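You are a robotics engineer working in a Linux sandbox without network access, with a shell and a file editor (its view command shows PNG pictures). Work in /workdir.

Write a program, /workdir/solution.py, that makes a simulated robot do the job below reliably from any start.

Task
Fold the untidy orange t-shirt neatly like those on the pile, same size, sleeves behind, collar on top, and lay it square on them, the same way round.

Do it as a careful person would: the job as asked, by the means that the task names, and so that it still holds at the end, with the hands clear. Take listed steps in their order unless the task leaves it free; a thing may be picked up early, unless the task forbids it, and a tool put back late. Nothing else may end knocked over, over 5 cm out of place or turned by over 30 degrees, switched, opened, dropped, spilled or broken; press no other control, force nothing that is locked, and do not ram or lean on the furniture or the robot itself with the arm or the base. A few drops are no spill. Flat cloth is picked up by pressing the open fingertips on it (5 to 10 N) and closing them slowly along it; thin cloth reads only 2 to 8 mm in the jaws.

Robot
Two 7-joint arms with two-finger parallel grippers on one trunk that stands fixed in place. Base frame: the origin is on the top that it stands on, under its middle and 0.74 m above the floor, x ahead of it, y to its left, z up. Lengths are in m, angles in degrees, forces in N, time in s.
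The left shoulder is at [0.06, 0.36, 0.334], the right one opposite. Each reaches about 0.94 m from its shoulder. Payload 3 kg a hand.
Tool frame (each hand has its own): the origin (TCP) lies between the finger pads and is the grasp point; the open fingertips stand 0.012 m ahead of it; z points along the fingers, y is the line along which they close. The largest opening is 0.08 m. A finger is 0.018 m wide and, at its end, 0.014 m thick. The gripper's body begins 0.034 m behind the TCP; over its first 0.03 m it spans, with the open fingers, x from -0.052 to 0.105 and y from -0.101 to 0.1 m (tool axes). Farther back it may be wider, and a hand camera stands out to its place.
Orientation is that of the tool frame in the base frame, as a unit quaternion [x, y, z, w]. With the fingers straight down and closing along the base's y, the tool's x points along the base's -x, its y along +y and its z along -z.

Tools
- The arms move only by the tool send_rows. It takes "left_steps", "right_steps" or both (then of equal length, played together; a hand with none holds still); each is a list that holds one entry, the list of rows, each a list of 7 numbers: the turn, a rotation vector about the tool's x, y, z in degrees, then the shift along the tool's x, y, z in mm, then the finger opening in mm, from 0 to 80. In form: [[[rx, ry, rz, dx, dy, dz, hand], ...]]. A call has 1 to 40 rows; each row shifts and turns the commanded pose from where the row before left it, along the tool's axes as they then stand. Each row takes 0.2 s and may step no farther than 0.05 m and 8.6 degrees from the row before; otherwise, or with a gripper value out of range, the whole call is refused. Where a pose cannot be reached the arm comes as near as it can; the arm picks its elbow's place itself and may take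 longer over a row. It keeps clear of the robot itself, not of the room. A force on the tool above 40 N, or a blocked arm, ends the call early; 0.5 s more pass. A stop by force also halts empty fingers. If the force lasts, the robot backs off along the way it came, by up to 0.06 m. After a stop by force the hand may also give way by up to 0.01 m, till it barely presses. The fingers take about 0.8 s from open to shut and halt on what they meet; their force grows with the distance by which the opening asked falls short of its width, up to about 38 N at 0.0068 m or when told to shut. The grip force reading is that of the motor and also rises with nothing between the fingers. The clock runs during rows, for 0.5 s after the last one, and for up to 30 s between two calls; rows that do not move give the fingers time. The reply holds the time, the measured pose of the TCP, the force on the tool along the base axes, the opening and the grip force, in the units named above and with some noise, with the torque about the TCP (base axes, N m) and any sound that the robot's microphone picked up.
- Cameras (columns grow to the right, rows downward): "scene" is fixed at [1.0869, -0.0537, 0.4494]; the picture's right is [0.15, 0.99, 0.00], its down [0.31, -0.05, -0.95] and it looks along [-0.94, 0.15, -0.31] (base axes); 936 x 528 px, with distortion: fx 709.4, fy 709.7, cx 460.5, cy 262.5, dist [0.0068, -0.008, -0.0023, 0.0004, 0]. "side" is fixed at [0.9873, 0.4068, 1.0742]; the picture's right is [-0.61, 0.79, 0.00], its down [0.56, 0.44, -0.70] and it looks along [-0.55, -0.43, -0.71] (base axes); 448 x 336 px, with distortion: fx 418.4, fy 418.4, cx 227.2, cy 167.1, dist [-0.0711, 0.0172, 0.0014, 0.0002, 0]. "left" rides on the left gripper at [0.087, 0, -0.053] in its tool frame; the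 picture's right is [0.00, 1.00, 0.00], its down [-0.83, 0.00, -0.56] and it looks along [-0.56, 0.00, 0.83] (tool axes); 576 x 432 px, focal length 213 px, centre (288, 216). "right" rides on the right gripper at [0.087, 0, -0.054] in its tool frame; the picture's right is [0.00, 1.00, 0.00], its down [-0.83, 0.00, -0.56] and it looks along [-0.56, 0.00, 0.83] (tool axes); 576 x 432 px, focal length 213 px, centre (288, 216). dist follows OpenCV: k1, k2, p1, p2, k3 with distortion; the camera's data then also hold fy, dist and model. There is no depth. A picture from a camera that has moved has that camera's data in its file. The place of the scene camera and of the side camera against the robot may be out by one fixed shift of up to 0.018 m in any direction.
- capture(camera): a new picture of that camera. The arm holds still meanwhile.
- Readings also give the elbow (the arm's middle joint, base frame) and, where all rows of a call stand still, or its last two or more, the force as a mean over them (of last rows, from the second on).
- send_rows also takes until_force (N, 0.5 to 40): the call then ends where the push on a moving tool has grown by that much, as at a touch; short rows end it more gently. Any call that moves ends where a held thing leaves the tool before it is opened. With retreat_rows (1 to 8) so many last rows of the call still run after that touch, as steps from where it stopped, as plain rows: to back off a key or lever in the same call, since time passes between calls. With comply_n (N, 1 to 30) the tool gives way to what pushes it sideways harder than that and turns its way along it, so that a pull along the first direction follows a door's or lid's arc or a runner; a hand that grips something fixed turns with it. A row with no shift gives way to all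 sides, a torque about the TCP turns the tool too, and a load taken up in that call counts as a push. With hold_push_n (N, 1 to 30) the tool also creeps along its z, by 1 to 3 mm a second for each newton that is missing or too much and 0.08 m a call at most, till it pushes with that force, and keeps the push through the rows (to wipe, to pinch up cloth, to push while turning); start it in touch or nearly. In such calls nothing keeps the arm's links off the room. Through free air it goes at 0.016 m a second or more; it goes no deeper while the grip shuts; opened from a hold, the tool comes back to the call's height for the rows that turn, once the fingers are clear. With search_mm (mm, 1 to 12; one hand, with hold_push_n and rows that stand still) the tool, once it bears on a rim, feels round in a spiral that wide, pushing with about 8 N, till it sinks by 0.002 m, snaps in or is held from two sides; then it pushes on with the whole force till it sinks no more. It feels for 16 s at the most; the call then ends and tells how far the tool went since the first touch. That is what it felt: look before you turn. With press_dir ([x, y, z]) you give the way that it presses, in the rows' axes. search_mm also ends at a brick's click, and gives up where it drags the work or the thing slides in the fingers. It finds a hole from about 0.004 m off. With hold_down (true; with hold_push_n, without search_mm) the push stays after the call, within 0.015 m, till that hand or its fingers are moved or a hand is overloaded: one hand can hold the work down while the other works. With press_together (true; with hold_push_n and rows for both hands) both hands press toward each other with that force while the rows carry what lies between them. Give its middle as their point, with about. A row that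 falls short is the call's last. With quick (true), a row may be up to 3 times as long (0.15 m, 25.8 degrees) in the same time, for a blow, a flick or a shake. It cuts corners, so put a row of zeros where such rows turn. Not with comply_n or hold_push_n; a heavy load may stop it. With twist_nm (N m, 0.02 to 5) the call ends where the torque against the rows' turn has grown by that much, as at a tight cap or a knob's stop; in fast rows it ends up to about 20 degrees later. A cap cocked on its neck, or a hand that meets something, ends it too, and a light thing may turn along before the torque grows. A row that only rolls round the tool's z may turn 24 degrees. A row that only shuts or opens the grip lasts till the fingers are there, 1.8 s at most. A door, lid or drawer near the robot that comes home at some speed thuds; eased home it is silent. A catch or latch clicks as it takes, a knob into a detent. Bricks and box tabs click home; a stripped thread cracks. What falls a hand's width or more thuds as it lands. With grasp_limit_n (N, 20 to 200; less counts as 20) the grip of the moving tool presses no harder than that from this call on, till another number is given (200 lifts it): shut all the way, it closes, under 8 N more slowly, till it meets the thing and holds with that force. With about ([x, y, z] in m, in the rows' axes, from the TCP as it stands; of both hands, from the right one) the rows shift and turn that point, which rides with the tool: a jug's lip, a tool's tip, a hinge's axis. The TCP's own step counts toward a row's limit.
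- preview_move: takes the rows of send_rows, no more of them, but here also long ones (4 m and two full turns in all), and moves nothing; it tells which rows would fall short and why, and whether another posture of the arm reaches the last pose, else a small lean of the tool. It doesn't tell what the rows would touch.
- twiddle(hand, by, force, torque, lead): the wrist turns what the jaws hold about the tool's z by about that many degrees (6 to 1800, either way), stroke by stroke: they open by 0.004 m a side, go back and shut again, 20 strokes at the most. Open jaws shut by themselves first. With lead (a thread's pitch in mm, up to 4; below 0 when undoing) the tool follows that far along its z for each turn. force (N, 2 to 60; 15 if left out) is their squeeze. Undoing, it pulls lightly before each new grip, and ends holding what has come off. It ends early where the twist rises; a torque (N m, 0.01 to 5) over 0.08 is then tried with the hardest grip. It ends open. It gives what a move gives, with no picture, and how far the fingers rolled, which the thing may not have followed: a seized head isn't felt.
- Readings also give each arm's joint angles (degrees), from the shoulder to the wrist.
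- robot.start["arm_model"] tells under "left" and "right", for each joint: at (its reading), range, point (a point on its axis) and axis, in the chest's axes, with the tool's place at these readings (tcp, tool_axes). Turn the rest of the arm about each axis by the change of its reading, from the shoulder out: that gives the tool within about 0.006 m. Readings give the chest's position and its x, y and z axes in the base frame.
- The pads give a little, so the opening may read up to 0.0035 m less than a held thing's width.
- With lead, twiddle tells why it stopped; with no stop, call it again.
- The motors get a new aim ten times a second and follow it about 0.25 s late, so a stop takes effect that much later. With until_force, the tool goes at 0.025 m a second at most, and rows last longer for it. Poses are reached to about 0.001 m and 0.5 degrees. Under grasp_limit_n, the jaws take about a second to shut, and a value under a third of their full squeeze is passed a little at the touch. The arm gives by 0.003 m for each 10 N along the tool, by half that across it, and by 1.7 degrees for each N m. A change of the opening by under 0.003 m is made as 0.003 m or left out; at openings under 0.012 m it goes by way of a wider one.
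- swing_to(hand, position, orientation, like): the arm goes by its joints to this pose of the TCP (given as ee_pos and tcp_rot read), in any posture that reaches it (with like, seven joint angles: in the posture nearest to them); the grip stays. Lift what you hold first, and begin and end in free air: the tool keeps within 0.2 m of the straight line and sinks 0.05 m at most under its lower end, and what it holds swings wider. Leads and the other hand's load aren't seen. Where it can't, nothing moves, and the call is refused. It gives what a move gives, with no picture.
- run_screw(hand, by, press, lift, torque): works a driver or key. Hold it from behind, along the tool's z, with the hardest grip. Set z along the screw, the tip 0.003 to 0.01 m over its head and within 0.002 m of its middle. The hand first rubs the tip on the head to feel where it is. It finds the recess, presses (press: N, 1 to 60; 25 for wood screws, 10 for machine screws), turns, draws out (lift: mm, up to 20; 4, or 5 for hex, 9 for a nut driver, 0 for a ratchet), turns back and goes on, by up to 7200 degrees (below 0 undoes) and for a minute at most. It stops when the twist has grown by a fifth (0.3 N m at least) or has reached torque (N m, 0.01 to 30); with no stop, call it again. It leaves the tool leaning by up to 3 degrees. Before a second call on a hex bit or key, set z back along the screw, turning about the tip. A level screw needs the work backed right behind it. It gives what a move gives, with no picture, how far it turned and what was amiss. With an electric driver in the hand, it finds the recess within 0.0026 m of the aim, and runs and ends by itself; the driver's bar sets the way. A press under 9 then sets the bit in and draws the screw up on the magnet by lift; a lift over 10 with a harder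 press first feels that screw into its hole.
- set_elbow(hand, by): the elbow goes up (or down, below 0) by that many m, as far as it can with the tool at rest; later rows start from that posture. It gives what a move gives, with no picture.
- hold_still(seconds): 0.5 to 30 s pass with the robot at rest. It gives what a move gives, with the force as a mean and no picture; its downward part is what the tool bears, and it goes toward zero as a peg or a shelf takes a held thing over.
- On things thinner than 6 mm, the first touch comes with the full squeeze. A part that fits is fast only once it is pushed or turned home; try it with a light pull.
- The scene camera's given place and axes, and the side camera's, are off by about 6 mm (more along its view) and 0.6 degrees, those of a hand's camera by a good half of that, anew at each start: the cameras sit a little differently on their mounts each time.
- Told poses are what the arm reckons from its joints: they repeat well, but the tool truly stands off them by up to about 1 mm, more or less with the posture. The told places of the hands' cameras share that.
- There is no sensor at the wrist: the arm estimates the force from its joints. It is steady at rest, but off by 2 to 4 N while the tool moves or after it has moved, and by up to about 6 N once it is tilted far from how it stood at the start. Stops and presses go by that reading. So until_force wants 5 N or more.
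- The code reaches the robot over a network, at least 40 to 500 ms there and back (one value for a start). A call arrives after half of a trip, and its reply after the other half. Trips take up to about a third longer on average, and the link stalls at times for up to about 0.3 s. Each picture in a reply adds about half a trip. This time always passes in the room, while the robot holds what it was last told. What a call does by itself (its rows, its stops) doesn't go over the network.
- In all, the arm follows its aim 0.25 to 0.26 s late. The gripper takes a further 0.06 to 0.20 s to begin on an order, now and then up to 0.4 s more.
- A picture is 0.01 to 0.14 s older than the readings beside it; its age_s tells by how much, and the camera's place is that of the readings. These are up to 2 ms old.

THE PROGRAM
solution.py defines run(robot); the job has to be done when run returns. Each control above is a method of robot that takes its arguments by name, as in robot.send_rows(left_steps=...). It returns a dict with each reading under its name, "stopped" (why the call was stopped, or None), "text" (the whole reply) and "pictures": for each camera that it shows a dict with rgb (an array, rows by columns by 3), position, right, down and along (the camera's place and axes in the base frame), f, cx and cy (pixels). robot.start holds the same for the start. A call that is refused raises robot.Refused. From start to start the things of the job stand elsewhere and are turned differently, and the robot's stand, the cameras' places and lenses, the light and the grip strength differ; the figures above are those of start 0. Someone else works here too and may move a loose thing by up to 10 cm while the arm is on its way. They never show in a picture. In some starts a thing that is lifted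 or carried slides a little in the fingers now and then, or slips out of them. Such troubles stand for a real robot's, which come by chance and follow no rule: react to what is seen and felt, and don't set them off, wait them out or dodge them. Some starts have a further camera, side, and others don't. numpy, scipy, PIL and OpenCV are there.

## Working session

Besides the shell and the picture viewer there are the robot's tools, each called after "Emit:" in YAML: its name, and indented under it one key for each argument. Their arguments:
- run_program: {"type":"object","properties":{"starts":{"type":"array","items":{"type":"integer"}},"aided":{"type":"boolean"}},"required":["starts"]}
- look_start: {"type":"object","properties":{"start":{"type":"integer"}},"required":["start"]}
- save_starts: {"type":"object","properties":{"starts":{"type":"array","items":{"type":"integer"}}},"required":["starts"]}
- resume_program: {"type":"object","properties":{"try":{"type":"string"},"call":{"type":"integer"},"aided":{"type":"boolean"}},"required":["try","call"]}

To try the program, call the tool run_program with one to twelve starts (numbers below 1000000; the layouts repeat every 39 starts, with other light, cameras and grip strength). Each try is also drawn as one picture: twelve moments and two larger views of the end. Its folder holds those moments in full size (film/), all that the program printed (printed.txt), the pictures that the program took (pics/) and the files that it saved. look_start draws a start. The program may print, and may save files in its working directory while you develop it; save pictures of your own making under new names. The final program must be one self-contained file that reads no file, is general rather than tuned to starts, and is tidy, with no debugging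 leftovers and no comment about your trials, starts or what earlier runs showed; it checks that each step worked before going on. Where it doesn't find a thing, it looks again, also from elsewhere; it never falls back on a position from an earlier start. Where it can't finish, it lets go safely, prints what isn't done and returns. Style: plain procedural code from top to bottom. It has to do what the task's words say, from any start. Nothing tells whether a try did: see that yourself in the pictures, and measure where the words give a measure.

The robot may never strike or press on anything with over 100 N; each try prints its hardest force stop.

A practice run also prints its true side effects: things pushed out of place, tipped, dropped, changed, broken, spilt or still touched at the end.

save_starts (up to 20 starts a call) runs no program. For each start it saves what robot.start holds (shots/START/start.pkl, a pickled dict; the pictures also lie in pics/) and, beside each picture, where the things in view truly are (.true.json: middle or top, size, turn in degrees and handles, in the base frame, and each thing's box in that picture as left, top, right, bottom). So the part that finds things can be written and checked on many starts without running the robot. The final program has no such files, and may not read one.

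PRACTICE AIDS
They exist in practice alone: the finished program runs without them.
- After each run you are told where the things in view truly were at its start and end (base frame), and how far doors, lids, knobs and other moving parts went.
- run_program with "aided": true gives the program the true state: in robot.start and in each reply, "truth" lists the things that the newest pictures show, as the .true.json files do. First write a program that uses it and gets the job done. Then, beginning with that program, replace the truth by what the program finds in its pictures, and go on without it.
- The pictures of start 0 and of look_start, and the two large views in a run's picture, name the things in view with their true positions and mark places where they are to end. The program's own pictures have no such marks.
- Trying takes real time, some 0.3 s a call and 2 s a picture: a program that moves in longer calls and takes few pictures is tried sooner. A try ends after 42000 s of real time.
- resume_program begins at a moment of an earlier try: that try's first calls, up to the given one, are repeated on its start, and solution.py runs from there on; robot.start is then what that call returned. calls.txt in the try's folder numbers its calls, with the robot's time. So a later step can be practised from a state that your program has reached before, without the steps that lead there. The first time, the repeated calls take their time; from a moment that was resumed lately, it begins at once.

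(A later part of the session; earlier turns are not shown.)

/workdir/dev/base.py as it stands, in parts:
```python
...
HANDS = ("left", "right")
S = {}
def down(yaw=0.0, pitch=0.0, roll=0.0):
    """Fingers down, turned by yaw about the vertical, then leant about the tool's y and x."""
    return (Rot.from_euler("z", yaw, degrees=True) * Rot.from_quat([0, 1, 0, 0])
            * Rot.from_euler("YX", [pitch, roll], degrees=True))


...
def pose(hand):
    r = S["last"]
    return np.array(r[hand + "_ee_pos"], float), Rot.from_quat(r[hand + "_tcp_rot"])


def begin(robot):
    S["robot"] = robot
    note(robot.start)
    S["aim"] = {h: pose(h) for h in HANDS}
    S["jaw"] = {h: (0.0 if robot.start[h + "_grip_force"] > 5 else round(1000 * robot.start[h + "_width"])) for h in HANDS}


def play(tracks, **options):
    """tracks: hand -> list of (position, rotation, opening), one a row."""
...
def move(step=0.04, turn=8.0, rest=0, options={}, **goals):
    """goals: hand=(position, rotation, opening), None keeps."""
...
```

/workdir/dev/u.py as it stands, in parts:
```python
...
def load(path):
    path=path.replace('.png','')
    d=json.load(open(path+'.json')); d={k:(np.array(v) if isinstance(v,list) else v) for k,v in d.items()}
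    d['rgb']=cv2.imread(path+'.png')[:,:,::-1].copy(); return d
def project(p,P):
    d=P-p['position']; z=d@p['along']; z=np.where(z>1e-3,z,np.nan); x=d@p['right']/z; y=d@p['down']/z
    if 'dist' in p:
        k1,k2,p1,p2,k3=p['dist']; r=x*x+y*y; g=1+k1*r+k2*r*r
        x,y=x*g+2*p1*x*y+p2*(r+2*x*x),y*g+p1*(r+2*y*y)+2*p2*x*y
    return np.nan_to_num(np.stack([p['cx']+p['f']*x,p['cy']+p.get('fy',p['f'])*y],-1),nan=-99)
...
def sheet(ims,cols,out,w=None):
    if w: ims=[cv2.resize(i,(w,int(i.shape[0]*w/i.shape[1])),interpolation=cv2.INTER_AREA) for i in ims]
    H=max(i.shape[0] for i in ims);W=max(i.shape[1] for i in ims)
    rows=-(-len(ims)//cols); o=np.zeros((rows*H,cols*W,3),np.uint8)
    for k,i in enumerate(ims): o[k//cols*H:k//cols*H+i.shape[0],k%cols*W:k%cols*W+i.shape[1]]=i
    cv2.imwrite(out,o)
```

View /workdir/v/a.png

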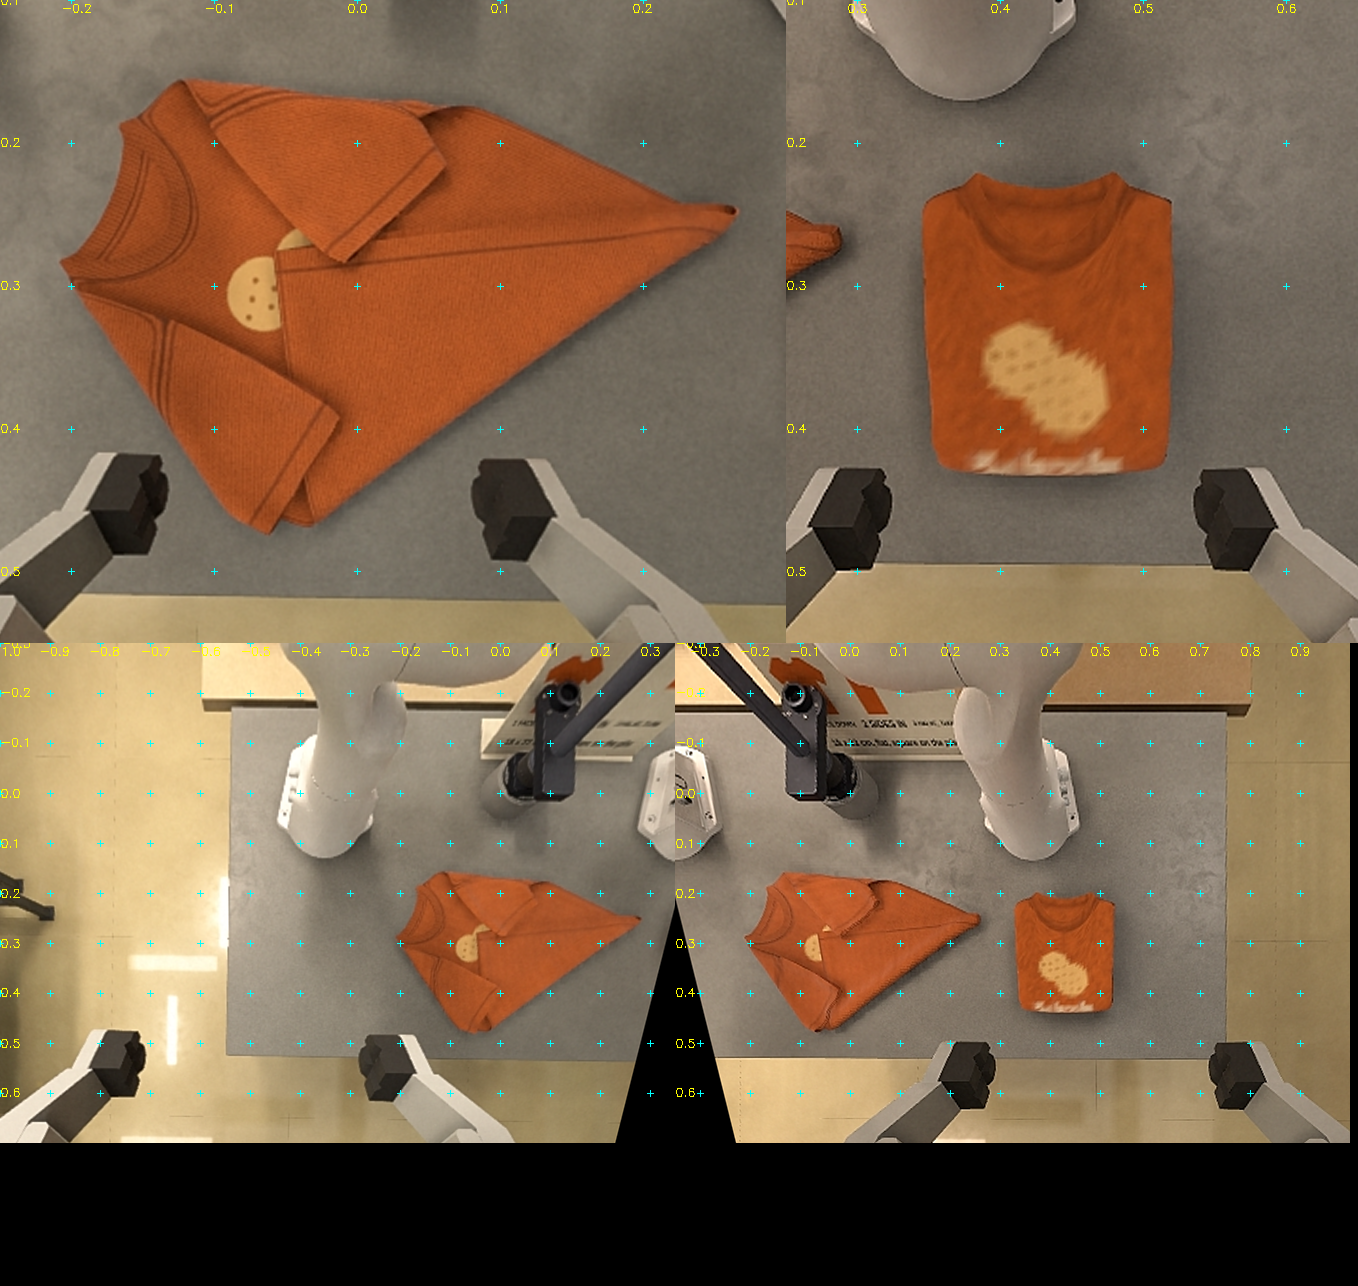

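```bash
cd /workdir; cat >> dev/base.py <<'EOF'


import time
T0 = time.time()


def show(tag="", hands=HANDS):
    r = S["last"]
    print(tag, "t=%.1f real=%.0f" % (r["clock"], time.time() - T0), r["stopped"] or "")
    for h in hands:
        print("   ", h, r[h + "_ee_pos"], "err", np.round(1000 * (pose(h)[0] - S["aim"][h][0]), 1), round(np.degrees((pose(h)[1].inv() * S["aim"][h][1]).magnitude()), 1), "F", r[h + "_ft_force"], "w", r[h + "_width"], r[h + "_grip_force"], [round(a) for a in r[h + "_joint angles"]])
    extra = [l for l in r["text"].split("\n") if not l.startswith(("clock", "left_", "right_", "chest", "left joints", "right joints"))]
    if extra:
        print("    text:", extra)


def snap(cam):
    r = S["robot"].capture(camera=cam)
    for t in r.get("truth", []):
        if t["name"] == "orange t-shirt":
            t = {k: v for k, v in t.items() if k not in ("name", "box", "boxes", "corners")}
            if t != S.get("told"):
                print("    truth", t)
            S["told"] = t
    return r["pictures"][cam]
EOF
cat > dev/p1.py <<'EOF'

def run(robot):
    begin(robot)
    R = ["right"]
    move(left=([0.38, 0.12, 0.06], down(-90, -20), 80), right=([0.395, -0.045, 0.05], down(90), 30))
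    show()
    for z in (0.035, 0.028, 0.024, 0.021, 0.018, 0.016, 0.014, 0.012):
        r = move(right=([0.395, -0.045, z], None, 30), step=0.005, rest=3)
        show("z %.3f" % z, R)
        if r["right_ft_force"][2] > 6: break
    snap("left"); snap("right")
    p, q = S["aim"]["right"]
    play({"right": [(p, q, w) for w in (26, 22, 18, 14, 10, 6, 0, 0, 0)]})
    show("shut", R)
    snap("left"); snap("right")
    move(right=([0.41, -0.06, 0.07], None, None), step=0.015)
    show("lift", R)
    snap("left"); snap("right"); snap("scene")
    move(right=([0.45, -0.10, 0.09], None, None), step=0.015)
    move(right=([0.52, -0.13, 0.04], None, None), step=0.015)
    show("over", R)
    snap("left"); snap("scene")
    move(right=(None, None, 40), rest=2)
    move(right=([0.50, -0.13, 0.2], None, None))
    show("off", R)
    snap("left"); snap("scene")
EOF
cat dev/base.py dev/p1.py > solution.py
cat > dev/sh.py <<'EOF'
import sys;sys.path.insert(0,'/workdir/dev')
from u import *
import re
run=sys.argv[1] if len(sys.argv)>1 and sys.argv[1]!='-' else sorted(os.listdir('/workdir/runs'))[-1]
run=glob.glob('/workdir/runs/'+run+'*')[0]
pat=sys.argv[2] if len(sys.argv)>2 else '.'
cols=int(sys.argv[3]) if len(sys.argv)>3 else 3
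w=int(sys.argv[4]) if len(sys.argv)>4 else 480
ims=[]
for f in sorted(glob.glob(run+'/pics/*.png')):
    b=os.path.basename(f)
    if b.startswith('000') or not re.search(pat,b): continue
    im=cv2.imread(f)
    if 'scene' in b and im.shape[1]>im.shape[0]*1.5:
        c=(im.shape[1]-im.shape[0]*4//3)//2; im=im[:,c:c+im.shape[0]*4//3].copy()
    im=cv2.resize(im,(w,w*3//4),interpolation=cv2.INTER_AREA)
    cv2.putText(im,b[:-4],(5,15),0,0.5,(0,255,0),1); ims.append(im)
sheet(ims,cols,'/workdir/v/a.png'); print(run,len(ims))
EOF
```

```text
(no output)
```

Emit:
run_program:
  starts: [0]
  aided: true

```text
start 0: the program ran to its end; ended at 27 s after 24 calls; force stops 0; side effects: none; picture: runs/004_start0/film.png
truly, at the start (base frame, m): orange t-shirt middle [0.304, -0.005, 0.006], its own corners (two of the hem, then the upper outer ends) [[0.279, -0.062, 0.013], [0.243, 0.258, 0.013], [0.282, -0.024, 0.017], [0.384, -0.023, 0.021]], the middle of its top edge [0.242, -0.182, 0.002], 60% lying open; folded orange t-shirt middle [0.323, 0.432, 0.052], turned 90.0 degrees; folded orange t-shirt middle [0.31, 0.433, 0.031], turned 91.0 degrees; folded orange t-shirt middle [0.319, 0.43, 0.01], turned 89.0 degrees
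truly, at the end (base frame, m): orange t-shirt middle [0.354, -0.034, 0.006], its own corners (two of the hem, then the upper outer ends) [[0.333, -0.089, 0.014], [0.258, 0.225, 0.013], [0.33, -0.049, 0.016], [0.509, -0.115, 0.031]], the middle of its top edge [0.311, -0.209, 0.002], 64% lying open; folded orange t-shirt middle [0.319, 0.43, 0.01], turned 89.0 degrees; folded orange t-shirt middle [0.323, 0.432, 0.052], turned 90.0 degrees; folded orange t-shirt middle [0.31, 0.433, 0.031], turned 91.0 degrees
 0.6 -0.4] 0.2 F [1.7, -0.3, 1.3] w 0.0299 0.0 [26, 24, 13, 142, -20, 16, -32]
z 0.028 t=6.7 real=49 
    right [0.3953, -0.0447, 0.0277] err [ 0.3  0.3 -0.3] 0.2 F [2.9, -0.5, 1.5] w 0.0299 0.1 [27, 25, 12, 142, -21, 15, -31]
z 0.024 t=8.1 real=77 
    right [0.3954, -0.0445, 0.0243] err [0.4 0.5 0.3] 0.2 F [1.9, 0.3, 2.5] w 0.0299 0.0 [27, 25, 12, 142, -21, 14, -31]
z 0.021 t=9.6 real=112 
    right [0.3954, -0.0447, 0.0212] err [0.4 0.3 0.2] 0.2 F [0.9, 0.2, 3.3] w 0.0296 0.1 [28, 26, 12, 142, -21, 14, -31]
z 0.018 t=11.0 real=150 
    right [0.3957, -0.0447, 0.0185] err [0.7 0.3 0.5] 0.2 F [0.8, 0.2, 5.2] w 0.0296 0.0 [28, 26, 11, 141, -22, 14, -31]
z 0.016 t=12.5 real=193 
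    right [0.3958, -0.0445, 0.0178] err [0.8 0.5 1.8] 0.2 F [0.6, -1.4, 7.8] w 0.0296 0.1 [28, 27, 11, 141, -22, 14, -30]
    truth {'centre': [0.304, -0.005, 0.005], 'top_z': 0.02, 'own_corners': [[0.279, -0.062, 0.013], [0.243, 0.258, 0.013], [0.282, -0.023, 0.017], [0.385, -0.027, 0.008]], 'lies_open': 0.6, 'neck': [0.243, -0.182, 0.002]}
shut t=16.5 real=313 
    right [0.3959, -0.0444, 0.0177] err [0.9 0.6 1.7] 0.4 F [1.6, -1.3, 7.5] w 0.0029 38.0 [28, 27, 11, 142, -22, 13, -31]
    truth {'centre': [0.305, -0.004, 0.005], 'top_z': 0.02, 'own_corners': [[0.283, -0.063, 0.013], [0.243, 0.258, 0.013], [0.284, -0.023, 0.016], [0.393, -0.025, 0.01]], 'lies_open': 0.59, 'neck': [0.246, -0.181, 0.002]}
lift t=18.5 real=374 
    right [0.4093, -0.0597, 0.07] err [-0.7  0.3  0. ] 0.3 F [0.4, 0.1, -0.8] w 0.0029 37.6 [20, 18, 18, 144, -16, 20, -38]
    truth {'centre': [0.306, -0.005, 0.009], 'top_z': 0.069, 'own_corners': [[0.283, -0.062, 0.014], [0.243, 0.258, 0.013], [0.284, -0.023, 0.016], [0.406, -0.04, 0.062]], 'lies_open': 0.59, 'neck': [0.246, -0.181, 0.002]}
over t=22.9 real=480 
    right [0.5205, -0.1305, 0.0402] err [ 0.5 -0.5  0.2] 0.3 F [0.7, -0.3, 1.1] w 0.0029 37.7 [11, 28, 14, 133, -17, 21, -52]
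    truth {'centre': [0.355, -0.033, 0.007], 'top_z': 0.039, 'own_corners': [[0.333, -0.089, 0.014], [0.258, 0.225, 0.013], [0.33, -0.049, 0.016], [0.517, -0.111, 0.032]], 'lies_open': 0.63, 'neck': [0.313, -0.208, 0.002]}
off t=26.7 real=550 
    right [0.4993, -0.13, 0.2006] err [-0.7  0.   0.6] 0.1 F [1.8, -0.1, 0.8] w 0.04 0.0 [5, 3, 22, 137, -2, 40, -61]
    truth {'centre': [0.354, -0.034, 0.006], 'top_z': 0.036, 'own_corners': [[0.333, -0.089, 0.014], [0.258, 0.225, 0.013], [0.33, -0.049, 0.016], [0.509, -0.115, 0.031]], 'lies_open': 0.64, 'neck': [0.311, -0.209, 0.002]}
```

```bash
cd /workdir; python3 dev/sh.py; cat $(ls -d runs/* | tail -1)/printed.txt | cut -c1-330
```

```text
/workdir/runs/004_start0 11
 t=3.2 real=9 
    left [0.3805, 0.1198, 0.0602] err [ 0.5 -0.2  0.2] 0.2 F [-0.8, -1.5, -0.6] w 0.08 0.0 [24, 14, 18, 151, 80, 11, -128]
    right [0.3951, -0.0447, 0.0494] err [ 0.1  0.3 -0.6] 0.2 F [0.8, 0.4, -0.6] w 0.0299 0.1 [25, 21, 15, 143, -18, 17, -33]
z 0.035 t=5.0 real=20 
    right [0.3955, -0.0444, 0.0346] err [ 0.5  0.6 -0.4] 0.2 F [1.7, -0.3, 1.3] w 0.0299 0.0 [26, 24, 13, 142, -20, 16, -32]
z 0.028 t=6.7 real=49 
    right [0.3953, -0.0447, 0.0277] err [ 0.3  0.3 -0.3] 0.2 F [2.9, -0.5, 1.5] w 0.0299 0.1 [27, 25, 12, 142, -21, 15, -31]
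z 0.024 t=8.1 real=77 
    right [0.3954, -0.0445, 0.0243] err [0.4 0.5 0.3] 0.2 F [1.9, 0.3, 2.5] w 0.0299 0.0 [27, 25, 12, 142, -21, 14, -31]
z 0.021 t=9.6 real=112 
    right [0.3954, -0.0447, 0.0212] err [0.4 0.3 0.2] 0.2 F [0.9, 0.2, 3.3] w 0.0296 0.1 [28, 26, 12, 142, -21, 14, -31]
z 0.018 t=11.0 real=150 
    right [0.3957, -0.0447, 0.0185] err [0.7 0.3 0.5] 0.2 F [0.8, 0.2, 5.2] w 0.0296 0.0 [28, 26, 11, 141, -22, 14, -31]
z 0.016 t=12.5 real=193 
    right [0.3958, -0.0445, 0.0178] err [0.8 0.5 1.8] 0.2 F [0.6, -1.4, 7.8] w 0.0296 0.1 [28, 27, 11, 141, -22, 14, -30]
    truth {'centre': [0.304, -0.005, 0.005], 'top_z': 0.02, 'own_corners': [[0.279, -0.062, 0.013], [0.243, 0.258, 0.013], [0.282, -0.023, 0.017], [0.385, -0.027, 0.008]], 'lies_open': 0.6, 'neck': [0.243, -0.182, 0.002]}
shut t=16.5 real=313 
    right [0.3959, -0.0444, 0.0177] err [0.9 0.6 1.7] 0.4 F [1.6, -1.3, 7.5] w 0.0029 38.0 [28, 27, 11, 142, -22, 13, -31]
    truth {'centre': [0.305, -0.004, 0.005], 'top_z': 0.02, 'own_corners': [[0.283, -0.063, 0.013], [0.243, 0.258, 0.013], [0.284, -0.023, 0.016], [0.393, -0.025, 0.01]], 'lies_open': 0.59, 'neck': [0.246, -0.181, 0.002]}
lift t=18.5 real=374 
    right [0.4093, -0.0597, 0.07] err [-0.7  0.3  0. ] 0.3 F [0.4, 0.1, -0.8] w 0.0029 37.6 [20, 18, 18, 144, -16, 20, -38]
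    truth {'centre': [0.306, -0.005, 0.009], 'top_z': 0.069, 'own_corners': [[0.283, -0.062, 0.014], [0.243, 0.258, 0.013], [0.284, -0.023, 0.016], [0.406, -0.04, 0.062]], 'lies_open': 0.59, 'neck': [0.246, -0.181, 0.002]}
over t=22.9 real=480 
    right [0.5205, -0.1305, 0.0402] err [ 0.5 -0.5  0.2] 0.3 F [0.7, -0.3, 1.1] w 0.0029 37.7 [11, 28, 14, 133, -17, 21, -52]
    truth {'centre': [0.355, -0.033, 0.007], 'top_z': 0.039, 'own_corners': [[0.333, -0.089, 0.014], [0.258, 0.225, 0.013], [0.33, -0.049, 0.016], [0.517, -0.111, 0.032]], 'lies_open': 0.63, 'neck': [0.313, -0.208, 0.002]}
off t=26.7 real=550 
    right [0.4993, -0.13, 0.2006] err [-0.7  0.   0.6] 0.1 F [1.8, -0.1, 0.8] w 0.04 0.0 [5, 3, 22, 137, -2, 40, -61]
    truth {'centre': [0.354, -0.034, 0.006], 'top_z': 0.036, 'own_corners': [[0.333, -0.089, 0.014], [0.258, 0.225, 0.013], [0.33, -0.049, 0.016], [0.509, -0.115, 0.031]], 'lies_open': 0.64, 'neck': [0.311, -0.209, 0.002]}
```

View /workdir/v/a.png

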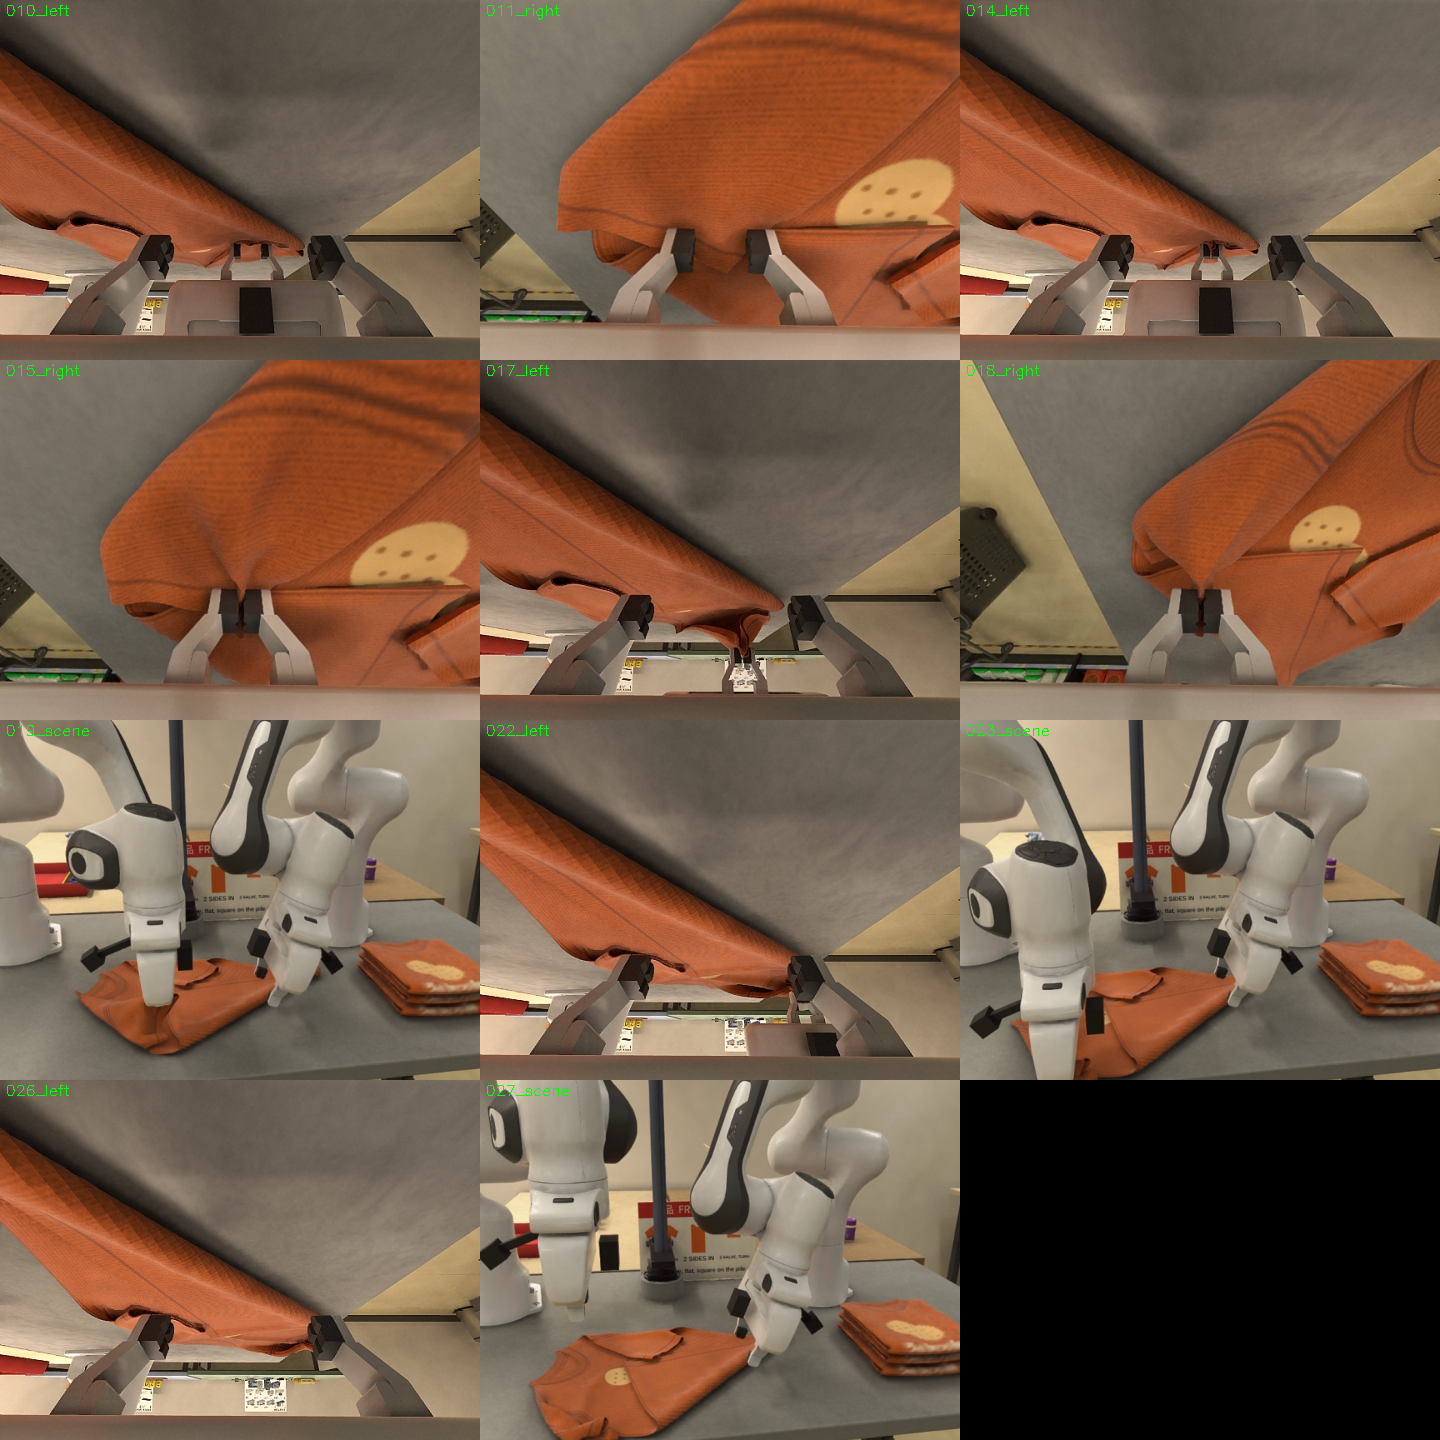

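```bash
cd /workdir; cat > dev/p1.py <<'EOF'

def prev(h, q, s):
    p, r = S["aim"][h]
    row = [*map(float, (r.inv() * s).as_rotvec(degrees=True)), *map(float, 1000 * r.inv().apply(np.array(q) - p)), 30.0]
    return S["robot"].preview_move(**{h + "_steps": [[row]]})


def run(robot):
    begin(robot)
    import os
    print("T0", T0 % 10000)
    k = {0.5814: 0}.get(robot.start["left_ee_pos"][0], 1)
    move(left=([0.4, 0.45, 0.35], down(0), 30), right=([0.35, -0.12, 0.12], down(0), 30))
    if k == 0:
        r = prev("right", [0.08, -0.2, 0.015], down(0)); print({a: b for a, b in r.items() if a != "pictures"})
        r = prev("right", [0.4, -0.2, 0.015], down(0)); print({a: b for a, b in r.items() if a != "pictures"})
        r = prev("right", [0.5, 0.5, 0.015], down(0)); print({a: b for a, b in r.items() if a != "pictures"})
        for x in (0.25, 0.2, 0.15, 0.1):
            for yaw in (0, 90):
                print(x, yaw, prev("right", [x, -0.165, 0.015], down(yaw))["text"])
    else:
        move(right=([0.22, -0.10, 0.2], down(0, 50), 80)); snap("right")
        move(right=([0.22, 0.08, 0.2], down(0, 50), 80)); snap("right")
        for x in (0.25, 0.2, 0.15, 0.1):
            move(right=([x, -0.165, 0.09], down(0), 30)); show("x", ["right"])
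        snap("scene")
    print("T1", time.time() % 10000)
EOF
cat dev/base.py dev/p1.py > solution.py
```

```text
(no output)
```

Emit:
run_program:
  starts: [0,1,2,3,4,7]
  aided: true

```text
start 0: the program ran to its end; ended at 4 s after 12 calls; force stops 0; side effects: none; picture: runs/005_start0/film.png
truly, at the start (base frame, m): orange t-shirt middle [0.304, -0.005, 0.006], its own corners (two of the hem, then the upper outer ends) [[0.279, -0.062, 0.013], [0.243, 0.258, 0.013], [0.282, -0.024, 0.017], [0.384, -0.023, 0.021]], the middle of its top edge [0.242, -0.182, 0.002], 60% lying open; folded orange t-shirt middle [0.323, 0.432, 0.052], turned 90.0 degrees; folded orange t-shirt middle [0.31, 0.433, 0.031], turned 91.0 degrees; folded orange t-shirt middle [0.319, 0.43, 0.01], turned 89.0 degrees
truly, at the end (base frame, m): orange t-shirt middle [0.304, -0.005, 0.006], its own corners (two of the hem, then the upper outer ends) [[0.279, -0.062, 0.013], [0.243, 0.258, 0.013], [0.282, -0.024, 0.017], [0.384, -0.023, 0.021]], the middle of its top edge [0.242, -0.182, 0.002], 60% lying open; folded orange t-shirt middle [0.323, 0.432, 0.052], turned 90.0 degrees; folded orange t-shirt middle [0.31, 0.433, 0.031], turned 91.0 degrees; folded orange t-shirt middle [0.319, 0.43, 0.01], turned 89.0 degrees
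476, -0.061, 0.011]], 'top_z': 0.021, 'own_corners': [[0.279, -0.062, 0.013], [0.243, 0.258, 0.013], [0.282, -0.024, 0.017], [0.384, -0.023, 0.021]], 'lies_open': 0.6, 'neck': [0.242, -0.182, 0.002]}, {'name': 'folded orange t-shirt', 'centre': [0.323, 0.432, 0.052], 'size': [0.189, 0.229, 0.021], 'yaw': 90.0, 'tilt': 0, 'foot_top_z': [0.042, 0.062]}, {'name': 'folded orange t-shirt', 'centre': [0.31, 0.433, 0.031], 'size': [0.189, 0.229, 0.021], 'yaw': 91.0, 'tilt': 0, 'foot_top_z': [0.018, 0.043]}, {'name': 'folded orange t-shirt', 'centre': [0.319, 0.43, 0.01], 'size': [0.189, 0.229, 0.021], 'yaw': 89.0, 'tilt': 0, 'foot_top_z': [-0.002, 0.022]}]}
{'stopped': None, 'text': 'right hand would fall short: row 1 (row 1: the arm is stretched; short by 0.172 m and 0.0 degrees; no clear posture reaches the last pose from here)', 'right hand would fall short': 'row 1 (row 1: the arm is stretched; short by 0.172 m and 0.0 degrees; no clear posture reaches the last pose from here)', 'truth': [{'name': 'orange t-shirt', 'centre': [0.304, -0.005, 0.006], 'corners': [[0.251, 0.259, 0.008], [0.176, 0.08, 0.01], [0.287, -0.217, 0.004], [0.476, -0.061, 0.011]], 'top_z': 0.021, 'own_corners': [[0.279, -0.062, 0.013], [0.243, 0.258, 0.013], [0.282, -0.024, 0.017], [0.384, -0.023, 0.021]], 'lies_open': 0.6, 'neck': [0.242, -0.182, 0.002]}, {'name': 'folded orange t-shirt', 'centre': [0.323, 0.432, 0.052], 'size': [0.189, 0.229, 0.021], 'yaw': 90.0, 'tilt': 0, 'foot_top_z': [0.042, 0.062]}, {'name': 'folded orange t-shirt', 'centre': [0.31, 0.433, 0.031], 'size': [0.189, 0.229, 0.021], 'yaw': 91.0, 'tilt': 0, 'foot_top_z': [0.018, 0.043]}, {'name': 'folded orange t-shirt', 'centre': [0.319, 0.43, 0.01], 'size': [0.189, 0.229, 0.021], 'yaw': 89.0, 'tilt': 0, 'foot_top_z': [-0.002, 0.022]}]}
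0.25 0 every row is in reach
0.25 90 every row is in reach
0.2 0 every row is in reach
0.2 90 every row is in reach
0.15 0 every row is in reach
0.15 90 every row is in reach
0.1 0 right hand would fall short: row 1 (row 1: the arm would meet the robot's body; short by 0.014 m and 0.0 degrees; no clear posture reaches the last pose from here; it does with the tool turned by [-15.0, 0.0, 0.0] degrees about the base axes)
0.1 90 right hand would fall short: row 1 (row 1: the arm would meet the robot's body; short by 0.035 m and 11.0 degrees; no clear posture reaches the last pose from here; it does with the tool turned by [-15.0, 0.0, 0.0] degrees about the base axes)
T1 6172.747682332993

start 1: the program ran to its end; ended at 13 s after 10 calls; force stops 0; side effects: none; picture: runs/005_start1/film.png
truly, at the start (base frame, m): orange t-shirt middle [0.314, -0.012, 0.006], its own corners (two of the hem, then the upper outer ends) [[0.293, -0.071, 0.013], [0.231, 0.245, 0.013], [0.293, -0.032, 0.017], [0.395, -0.023, 0.021]], the middle of its top edge [0.266, -0.193, 0.002], 60% lying open; folded orange t-shirt middle [0.323, 0.432, 0.052], turned 90.0 degrees; folded orange t-shirt middle [0.31, 0.433, 0.031], turned 91.0 degrees; folded orange t-shirt middle [0.319, 0.43, 0.01], turned 89.0 degrees
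truly, at the end (base frame, m): orange t-shirt middle [0.314, -0.012, 0.006], its own corners (two of the hem, then the upper outer ends) [[0.293, -0.071, 0.013], [0.231, 0.245, 0.013], [0.293, -0.032, 0.017], [0.395, -0.023, 0.021]], the middle of its top edge [0.266, -0.193, 0.002], 60% lying open; folded orange t-shirt middle [0.323, 0.432, 0.052], turned 90.0 degrees; folded orange t-shirt middle [0.31, 0.433, 0.031], turned 91.0 degrees; folded orange t-shirt middle [0.319, 0.43, 0.01], turned 89.0 degrees; folding chart middle [-0.11, 0.1, 0.098], turned 90.0 degrees
T0 6158.2823095321655
    truth {'centre': [0.314, -0.012, 0.006], 'top_z': 0.021, 'own_corners': [[0.293, -0.071, 0.013], [0.231, 0.245, 0.013], [0.293, -0.032, 0.017], [0.395, -0.023, 0.021]], 'lies_open': 0.6, 'neck': [0.266, -0.193, 0.002]}
x t=9.5 real=27 
    right [0.2501, -0.1647, 0.0895] err [ 0.1  0.3 -0.5] 0.2 F [-1.2, 0.7, -0.7] w 0.0304 0.0 [-11, -18, 76, 174, 59, 21, 7]
x t=10.9 real=30 
    right [0.222, -0.1644, 0.0899] err [22.   0.6 -0.1] 0.1 F [0.2, 0.5, -1.3] w 0.0304 0.1 [-9, -55, 92, 174, 87, 55, -1]
    text: ['right hand out of reach, approached as far as the arm can: row 2 (row 2: joint 4 at its end (1 is at the shoulder); short by 0.022 m and 0.0 degrees)']
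x t=11.8 real=33 
    right [0.2203, -0.1638, 0.0896] err [70.3  1.2 -0.4] 0.1 F [0.5, 0.1, -1.2] w 0.0304 0.0 [-8, -62, 93, 174, 90, 62, -1]
    text: ['right hand out of reach, approached as far as the arm can: row 1 (row 1: joint 4 at its end (1 is at the shoulder); short by 0.023 m and 0.0 degrees)']
x t=12.6 real=36 
    right [0.2178, -0.1626, 0.0886] err [117.8   2.4  -1.4] 0.2 F [0.3, -0.7, -1.2] w 0.0304 0.1 [-7, -62, 94, 174, 90, 62, 0]
    text: ['right hand out of reach, approached as far as the arm can: row 1 (row 1: joint 4 at its end (1 is at the shoulder); short by 0.023 m and 0.0 degrees)']
T1 6195.73773598671

start 2: the program ran to its end; ended at 15 s after 10 calls; force stops 0; side effects: none; picture: runs/005_start2/film.png
truly, at the start (base frame, m): orange t-shirt middle [0.229, -0.015, 0.006], its own corners (two of the hem, then the upper outer ends) [[0.19, -0.063, 0.013], [0.24, 0.255, 0.013], [0.203, -0.027, 0.017], [0.302, -0.053, 0.021]], the middle of its top edge [0.122, -0.169, 0.002], 60% lying open; folded orange t-shirt middle [0.323, 0.432, 0.052], turned 90.0 degrees; folded orange t-shirt middle [0.31, 0.433, 0.031], turned 91.0 degrees; folded orange t-shirt middle [0.319, 0.43, 0.01], turned 89.0 degrees
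truly, at the end (base frame, m): orange t-shirt middle [0.229, -0.015, 0.006], its own corners (two of the hem, then the upper outer ends) [[0.19, -0.063, 0.013], [0.24, 0.255, 0.013], [0.203, -0.027, 0.017], [0.302, -0.053, 0.021]], the middle of its top edge [0.122, -0.169, 0.002], 60% lying open; folded orange t-shirt middle [0.323, 0.432, 0.052], turned 90.0 degrees; folded orange t-shirt middle [0.31, 0.433, 0.031], turned 91.0 degrees; folded orange t-shirt middle [0.319, 0.43, 0.01], turned 89.0 degrees; folding chart middle [-0.11, 0.1, 0.098], turned 90.0 degrees
T0 6158.13831782341
    truth {'centre': [0.229, -0.015, 0.006], 'top_z': 0.021, 'own_corners': [[0.19, -0.063, 0.013], [0.24, 0.255, 0.013], [0.203, -0.027, 0.017], [0.302, -0.053, 0.021]], 'lies_open': 0.6, 'neck': [0.122, -0.169, 0.002]}
x t=10.6 real=31 
    right [0.2498, -0.1642, 0.0903] err [-0.2  0.8  0.3] 0.3 F [0.4, -0.9, 0.8] w 0.0305 0.1 [-10, -19, 75, 174, 60, 21, 7]
x t=12.1 real=35 
    right [0.2223, -0.1647, 0.0903] err [22.3  0.3  0.3] 0.3 F [-1.0, -0.5, 0.4] w 0.0305 0.1 [-9, -56, 92, 174, 87, 56, -1]
    text: ['right hand out of reach, approached as far as the arm can: row 2 (row 2: joint 4 at its end (1 is at the shoulder); short by 0.022 m and 0.0 degrees)']
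x t=13.1 real=38 
    right [0.2197, -0.163, 0.0894] err [69.7  2.  -0.6] 0.2 F [0.9, -0.8, -0.6] w 0.0305 0.0 [-8, -62, 93, 174, 90, 62, -1]
    text: ['right hand out of reach, approached as far as the arm can: row 1 (row 1: joint 4 at its end (1 is at the shoulder); short by 0.023 m and 0.0 degrees)']
x t=14.1 real=41 
    right [0.2175, -0.1623, 0.0894] err [117.5   2.7  -0.6] 0.3 F [1.5, -1.2, -0.5] w 0.0305 0.0 [-7, -62, 93, 174, 90, 62, 0]
    text: ['right hand out of reach, approached as far as the arm can: row 1 (row 1: joint 4 at its end (1 is at the shoulder); short by 0.023 m and 0.0 degrees)']
T1 6201.248070716858

start 3: the program ran to its end; ended at 13 s after 10 calls; force stops 0; side effects: none; picture: runs/005_start3/film.png
truly, at the start (base frame, m): orange t-shirt middle [0.251, -0.003, 0.006], its own corners (two of the hem, then the upper outer ends) [[0.229, -0.061, 0.013], [0.176, 0.256, 0.013], [0.23, -0.023, 0.017], [0.333, -0.016, 0.021]], the middle of its top edge [0.199, -0.183, 0.002], 60% lying open; folded orange t-shirt middle [0.323, 0.432, 0.052], turned 90.0 degrees; folded orange t-shirt middle [0.31, 0.433, 0.031], turned 91.0 degrees; folded orange t-shirt middle [0.319, 0.43, 0.01], turned 89.0 degrees
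truly, at the end (base frame, m): orange t-shirt middle [0.251, -0.003, 0.006], its own corners (two of the hem, then the upper outer ends) [[0.229, -0.061, 0.013], [0.176, 0.256, 0.013], [0.23, -0.023, 0.017], [0.333, -0.016, 0.021]], the middle of its top edge [0.199, -0.183, 0.002], 60% lying open; folded orange t-shirt middle [0.323, 0.432, 0.052], turned 90.0 degrees; folded orange t-shirt middle [0.31, 0.433, 0.031], turned 91.0 degrees; folded orange t-shirt middle [0.319, 0.43, 0.01], turned 89.0 degrees; folding chart middle [-0.11, 0.1, 0.098], turned 90.0 degrees
T0 6155.884503602982
    truth {'centre': [0.251, -0.003, 0.006], 'top_z': 0.021, 'own_corners': [[0.229, -0.061, 0.013], [0.176, 0.256, 0.013], [0.23, -0.023, 0.017], [0.333, -0.016, 0.021]], 'lies_open': 0.6, 'neck': [0.199, -0.183, 0.002]}
x t=9.3 real=30 
    right [0.2506, -0.1646, 0.0903] err [0.6 0.4 0.3] 0.3 F [0.9, 0.8, 0.5] w 0.0304 0.0 [-11, -19, 76, 174, 60, 21, 6]
x t=10.8 real=34 
    right [0.2219, -0.1651, 0.0903] err [21.9 -0.1  0.3] 0.2 F [0.1, -0.2, -1.1] w 0.0304 0.0 [-8, -59, 92, 174, 89, 58, -1]
    text: ['right hand out of reach, approached as far as the arm can: row 2 (row 2: joint 4 at its end (1 is at the shoulder); short by 0.022 m and 0.0 degrees)']
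x t=11.6 real=36 
    right [0.22, -0.1638, 0.089] err [70.   1.2 -1. ] 0.1 F [1.1, -0.7, 0.7] w 0.0304 0.1 [-8, -62, 94, 174, 90, 62, -1]
    text: ['right hand out of reach, approached as far as the arm can: row 1 (row 1: joint 4 at its end (1 is at the shoulder); short by 0.023 m and 0.0 degrees)']
x t=12.4 real=38 
    right [0.2176, -0.1622, 0.0892] err [117.6   2.8  -0.8] 0.1 F [1.8, -1.0, 0.8] w 0.0304 0.0 [-7, -62, 94, 174, 90, 62, 0]
    text: ['right hand out of reach, approached as far as the arm can: row 1 (row 1: joint 4 at its end (1 is at the shoulder); short by 0.023 m and 0.0 degrees)']
T1 6196.222353219986

start 4: the program ran to its end; ended at 14 s after 10 calls; force stops 0; side effects: none; picture: runs/005_start4/film.png
truly, at the start (base frame, m): orange t-shirt middle [0.321, -0.04, 0.006], its own corners (two of the hem, then the upper outer ends) [[0.3, -0.099, 0.013], [0.237, 0.217, 0.013], [0.3, -0.061, 0.017], [0.402, -0.051, 0.021]], the middle of its top edge [0.274, -0.222, 0.002], 60% lying open; folded orange t-shirt middle [0.323, 0.432, 0.052], turned 90.0 degrees; folded orange t-shirt middle [0.31, 0.433, 0.031], turned 91.0 degrees; folded orange t-shirt middle [0.319, 0.43, 0.01], turned 89.0 degrees
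truly, at the end (base frame, m): orange t-shirt middle [0.321, -0.04, 0.006], its own corners (two of the hem, then the upper outer ends) [[0.3, -0.099, 0.013], [0.237, 0.217, 0.013], [0.3, -0.061, 0.017], [0.402, -0.051, 0.021]], the middle of its top edge [0.274, -0.222, 0.002], 60% lying open; folded orange t-shirt middle [0.323, 0.432, 0.052], turned 90.0 degrees; folded orange t-shirt middle [0.31, 0.433, 0.031], turned 91.0 degrees; folded orange t-shirt middle [0.319, 0.43, 0.01], turned 89.0 degrees; folding chart middle [-0.11, 0.1, 0.098], turned 90.0 degrees
T0 6156.3049602508545
    truth {'centre': [0.321, -0.04, 0.006], 'top_z': 0.021, 'own_corners': [[0.3, -0.099, 0.013], [0.237, 0.217, 0.013], [0.3, -0.061, 0.017], [0.402, -0.051, 0.021]], 'lies_open': 0.6, 'neck': [0.274, -0.222, 0.002]}
x t=10.2 real=31 
    right [0.2501, -0.1648, 0.0888] err [ 0.1  0.2 -1.2] 0.3 F [-1.2, 1.8, 0.5] w 0.0296 0.0 [-11, -18, 77, 174, 59, 21, 7]
x t=11.7 real=35 
    right [0.2225, -0.1642, 0.0891] err [22.5  0.8 -0.9] 0.3 F [1.8, 1.3, 0.6] w 0.0296 0.0 [-9, -56, 92, 174, 88, 55, -1]
    text: ['right hand out of reach, approached as far as the arm can: row 2 (row 2: joint 4 at its end (1 is at the shoulder); short by 0.022 m and 0.0 degrees)']
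x t=12.5 real=38 
    right [0.2203, -0.1636, 0.0887] err [70.3  1.4 -1.3] 0.3 F [1.1, 0.6, 0.6] w 0.0296 0.0 [-8, -61, 94, 174, 90, 61, 0]
    text: ['right hand out of reach, approached as far as the arm can: row 1 (row 1: joint 4 at its end (1 is at the shoulder); short by 0.023 m and 0.0 degrees)']
x t=13.6 real=41 
    right [0.2179, -0.1619, 0.0886] err [117.9   3.1  -1.4] 0.3 F [1.3, 0.4, 1.0] w 0.0296 0.1 [-7, -61, 94, 174, 90, 61, 0]
    text: ['right hand out of reach, approached as far as the arm can: row 1 (row 1: joint 4 at its end (1 is at the shoulder); short by 0.023 m and 0.0 degrees)']
T1 6199.492764949799

start 7: the program ran to its end; ended at 12 s after 10 calls; force stops 0; side effects: none; picture: runs/005_start7/film.png
truly, at the start (base frame, m): orange t-shirt middle [0.247, -0.004, 0.006], its own corners (two of the hem, then the upper outer ends) [[0.211, -0.054, 0.013], [0.243, 0.266, 0.013], [0.222, -0.017, 0.017], [0.322, -0.038, 0.021]], the middle of its top edge [0.149, -0.163, 0.002], 60% lying open; folded orange t-shirt middle [0.323, 0.432, 0.052], turned 90.0 degrees; folded orange t-shirt middle [0.31, 0.433, 0.031], turned 91.0 degrees; folded orange t-shirt middle [0.319, 0.43, 0.01], turned 89.0 degrees
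truly, at the end (base frame, m): orange t-shirt middle [0.247, -0.004, 0.006], its own corners (two of the hem, then the upper outer ends) [[0.211, -0.054, 0.013], [0.243, 0.266, 0.013], [0.222, -0.017, 0.017], [0.322, -0.038, 0.021]], the middle of its top edge [0.149, -0.163, 0.002], 60% lying open; folded orange t-shirt middle [0.323, 0.432, 0.052], turned 90.0 degrees; folded orange t-shirt middle [0.31, 0.433, 0.031], turned 91.0 degrees; folded orange t-shirt middle [0.319, 0.43, 0.01], turned 89.0 degrees; folding chart middle [-0.11, 0.1, 0.098], turned 90.0 degrees
T0 6157.557693481445
    truth {'centre': [0.247, -0.004, 0.006], 'top_z': 0.021, 'own_corners': [[0.211, -0.054, 0.013], [0.243, 0.266, 0.013], [0.222, -0.017, 0.017], [0.322, -0.038, 0.021]], 'lies_open': 0.6, 'neck': [0.149, -0.163, 0.002]}
x t=8.9 real=28 
    right [0.25, -0.1643, 0.0899] err [ 0.   0.7 -0.1] 0.4 F [0.6, 0.6, 0.2] w 0.0297 0.1 [-11, -19, 76, 174, 60, 22, 6]
x t=10.4 real=32 
    right [0.2224, -0.165, 0.0898] err [22.4  0.  -0.2] 0.3 F [0.6, 0.4, 0.9] w 0.0297 0.2 [-8, -59, 93, 174, 89, 58, -1]
    text: ['right hand out of reach, approached as far as the arm can: row 2 (row 2: joint 4 at its end (1 is at the shoulder); short by 0.022 m and 0.0 degrees)']
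x t=11.2 real=34 
    right [0.2193, -0.163, 0.0894] err [69.3  2.  -0.6] 0.3 F [0.8, 0.5, -1.3] w 0.0297 0.0 [-8, -61, 93, 174, 90, 61, -1]
    text: ['right hand out of reach, approached as far as the arm can: row 1 (row 1: joint 4 at its end (1 is at the shoulder); short by 0.023 m and 0.0 degrees)']
x t=12.0 real=37 
    right [0.2177, -0.1631, 0.0893] err [117.7   1.9  -0.7] 0.3 F [0.0, 0.7, -0.3] w 0.0297 0.1 [-7, -62, 93, 174, 90, 62, 0]
    text: ['right hand out of reach, approached as far as the arm can: row 1 (row 1: joint 4 at its end (1 is at the shoulder); short by 0.023 m and 0.0 degrees)']
T1 6196.181250572205
```

```bash
cd /workdir; grep -H "^T[01]" runs/*/printed.txt
```

```text
runs/005_start0/printed.txt:T0 6157.148959636688
runs/005_start0/printed.txt:T1 6172.747682332993
runs/005_start1/printed.txt:T0 6158.2823095321655
runs/005_start1/printed.txt:T1 6195.73773598671
runs/005_start2/printed.txt:T0 6158.13831782341
runs/005_start2/printed.txt:T1 6201.248070716858
runs/005_start3/printed.txt:T0 6155.884503602982
runs/005_start3/printed.txt:T1 6196.222353219986
runs/005_start4/printed.txt:T0 6156.3049602508545
runs/005_start4/printed.txt:T1 6199.492764949799
runs/005_start7/printed.txt:T0 6157.557693481445
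runs/005_start7/printed.txt:T1 6196.181250572205
```

```bash
cd /workdir; python3 -c "
import sys;sys.path.insert(0,'dev')
from u import *
# side view (y=0 plane) of the post, and of the gripper
def plane(p,x,z,y=0,res=0.001):
    Z,X=np.meshgrid(np.arange(z[1],z[0],-res),np.arange(*x,res),indexing='ij')
    uv=project(p,np.stack([X,X*0+y,Z],-1)).astype(np.float32)-0.5
    im=cv2.remap(p['rgb'],uv[...,0],uv[...,1],cv2.INTER_CUBIC)[:,:,::-1].copy()
    for a in np.arange(np.ceil(x[0]*20),x[1]*20)/20:
        cv2.putText(im,'%.2f'%a,(int((a-x[0])/res)-12,12),0,0.35,(0,255,255),1)
        for b in np.arange(np.ceil(z[0]*20),z[1]*20)/20:
            cv2.drawMarker(im,(int(round((a-x[0])/res)),int(round((z[1]-b)/res))),(255,255,0),cv2.MARKER_CROSS,6,1)
            cv2.putText(im,'%.2f'%b,(0,int((z[1]-b)/res)+4),0,0.35,(0,255,255),1)
    return im
a=plane(load('shots/35/pics/000_scene'),(-0.2,0.25),(-0.05,0.55))
b=plane(load('shots/23/pics/000_scene'),(-0.2,0.25),(-0.05,0.55))
import pickle
s=pickle.load(open('shots/13/start.pkl','rb'));print(s['left_ee_pos'])
p=s['left_ee_pos']
q=load('shots/13/pics/000_scene');q['position']=q['position']-p
c=plane(q,(-0.25,0.2),(-0.1,0.5))
sheet([a,b,c],3,'v/a.png')
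"
```

```text
[0.5935, 0.2573, 0.2856]
```

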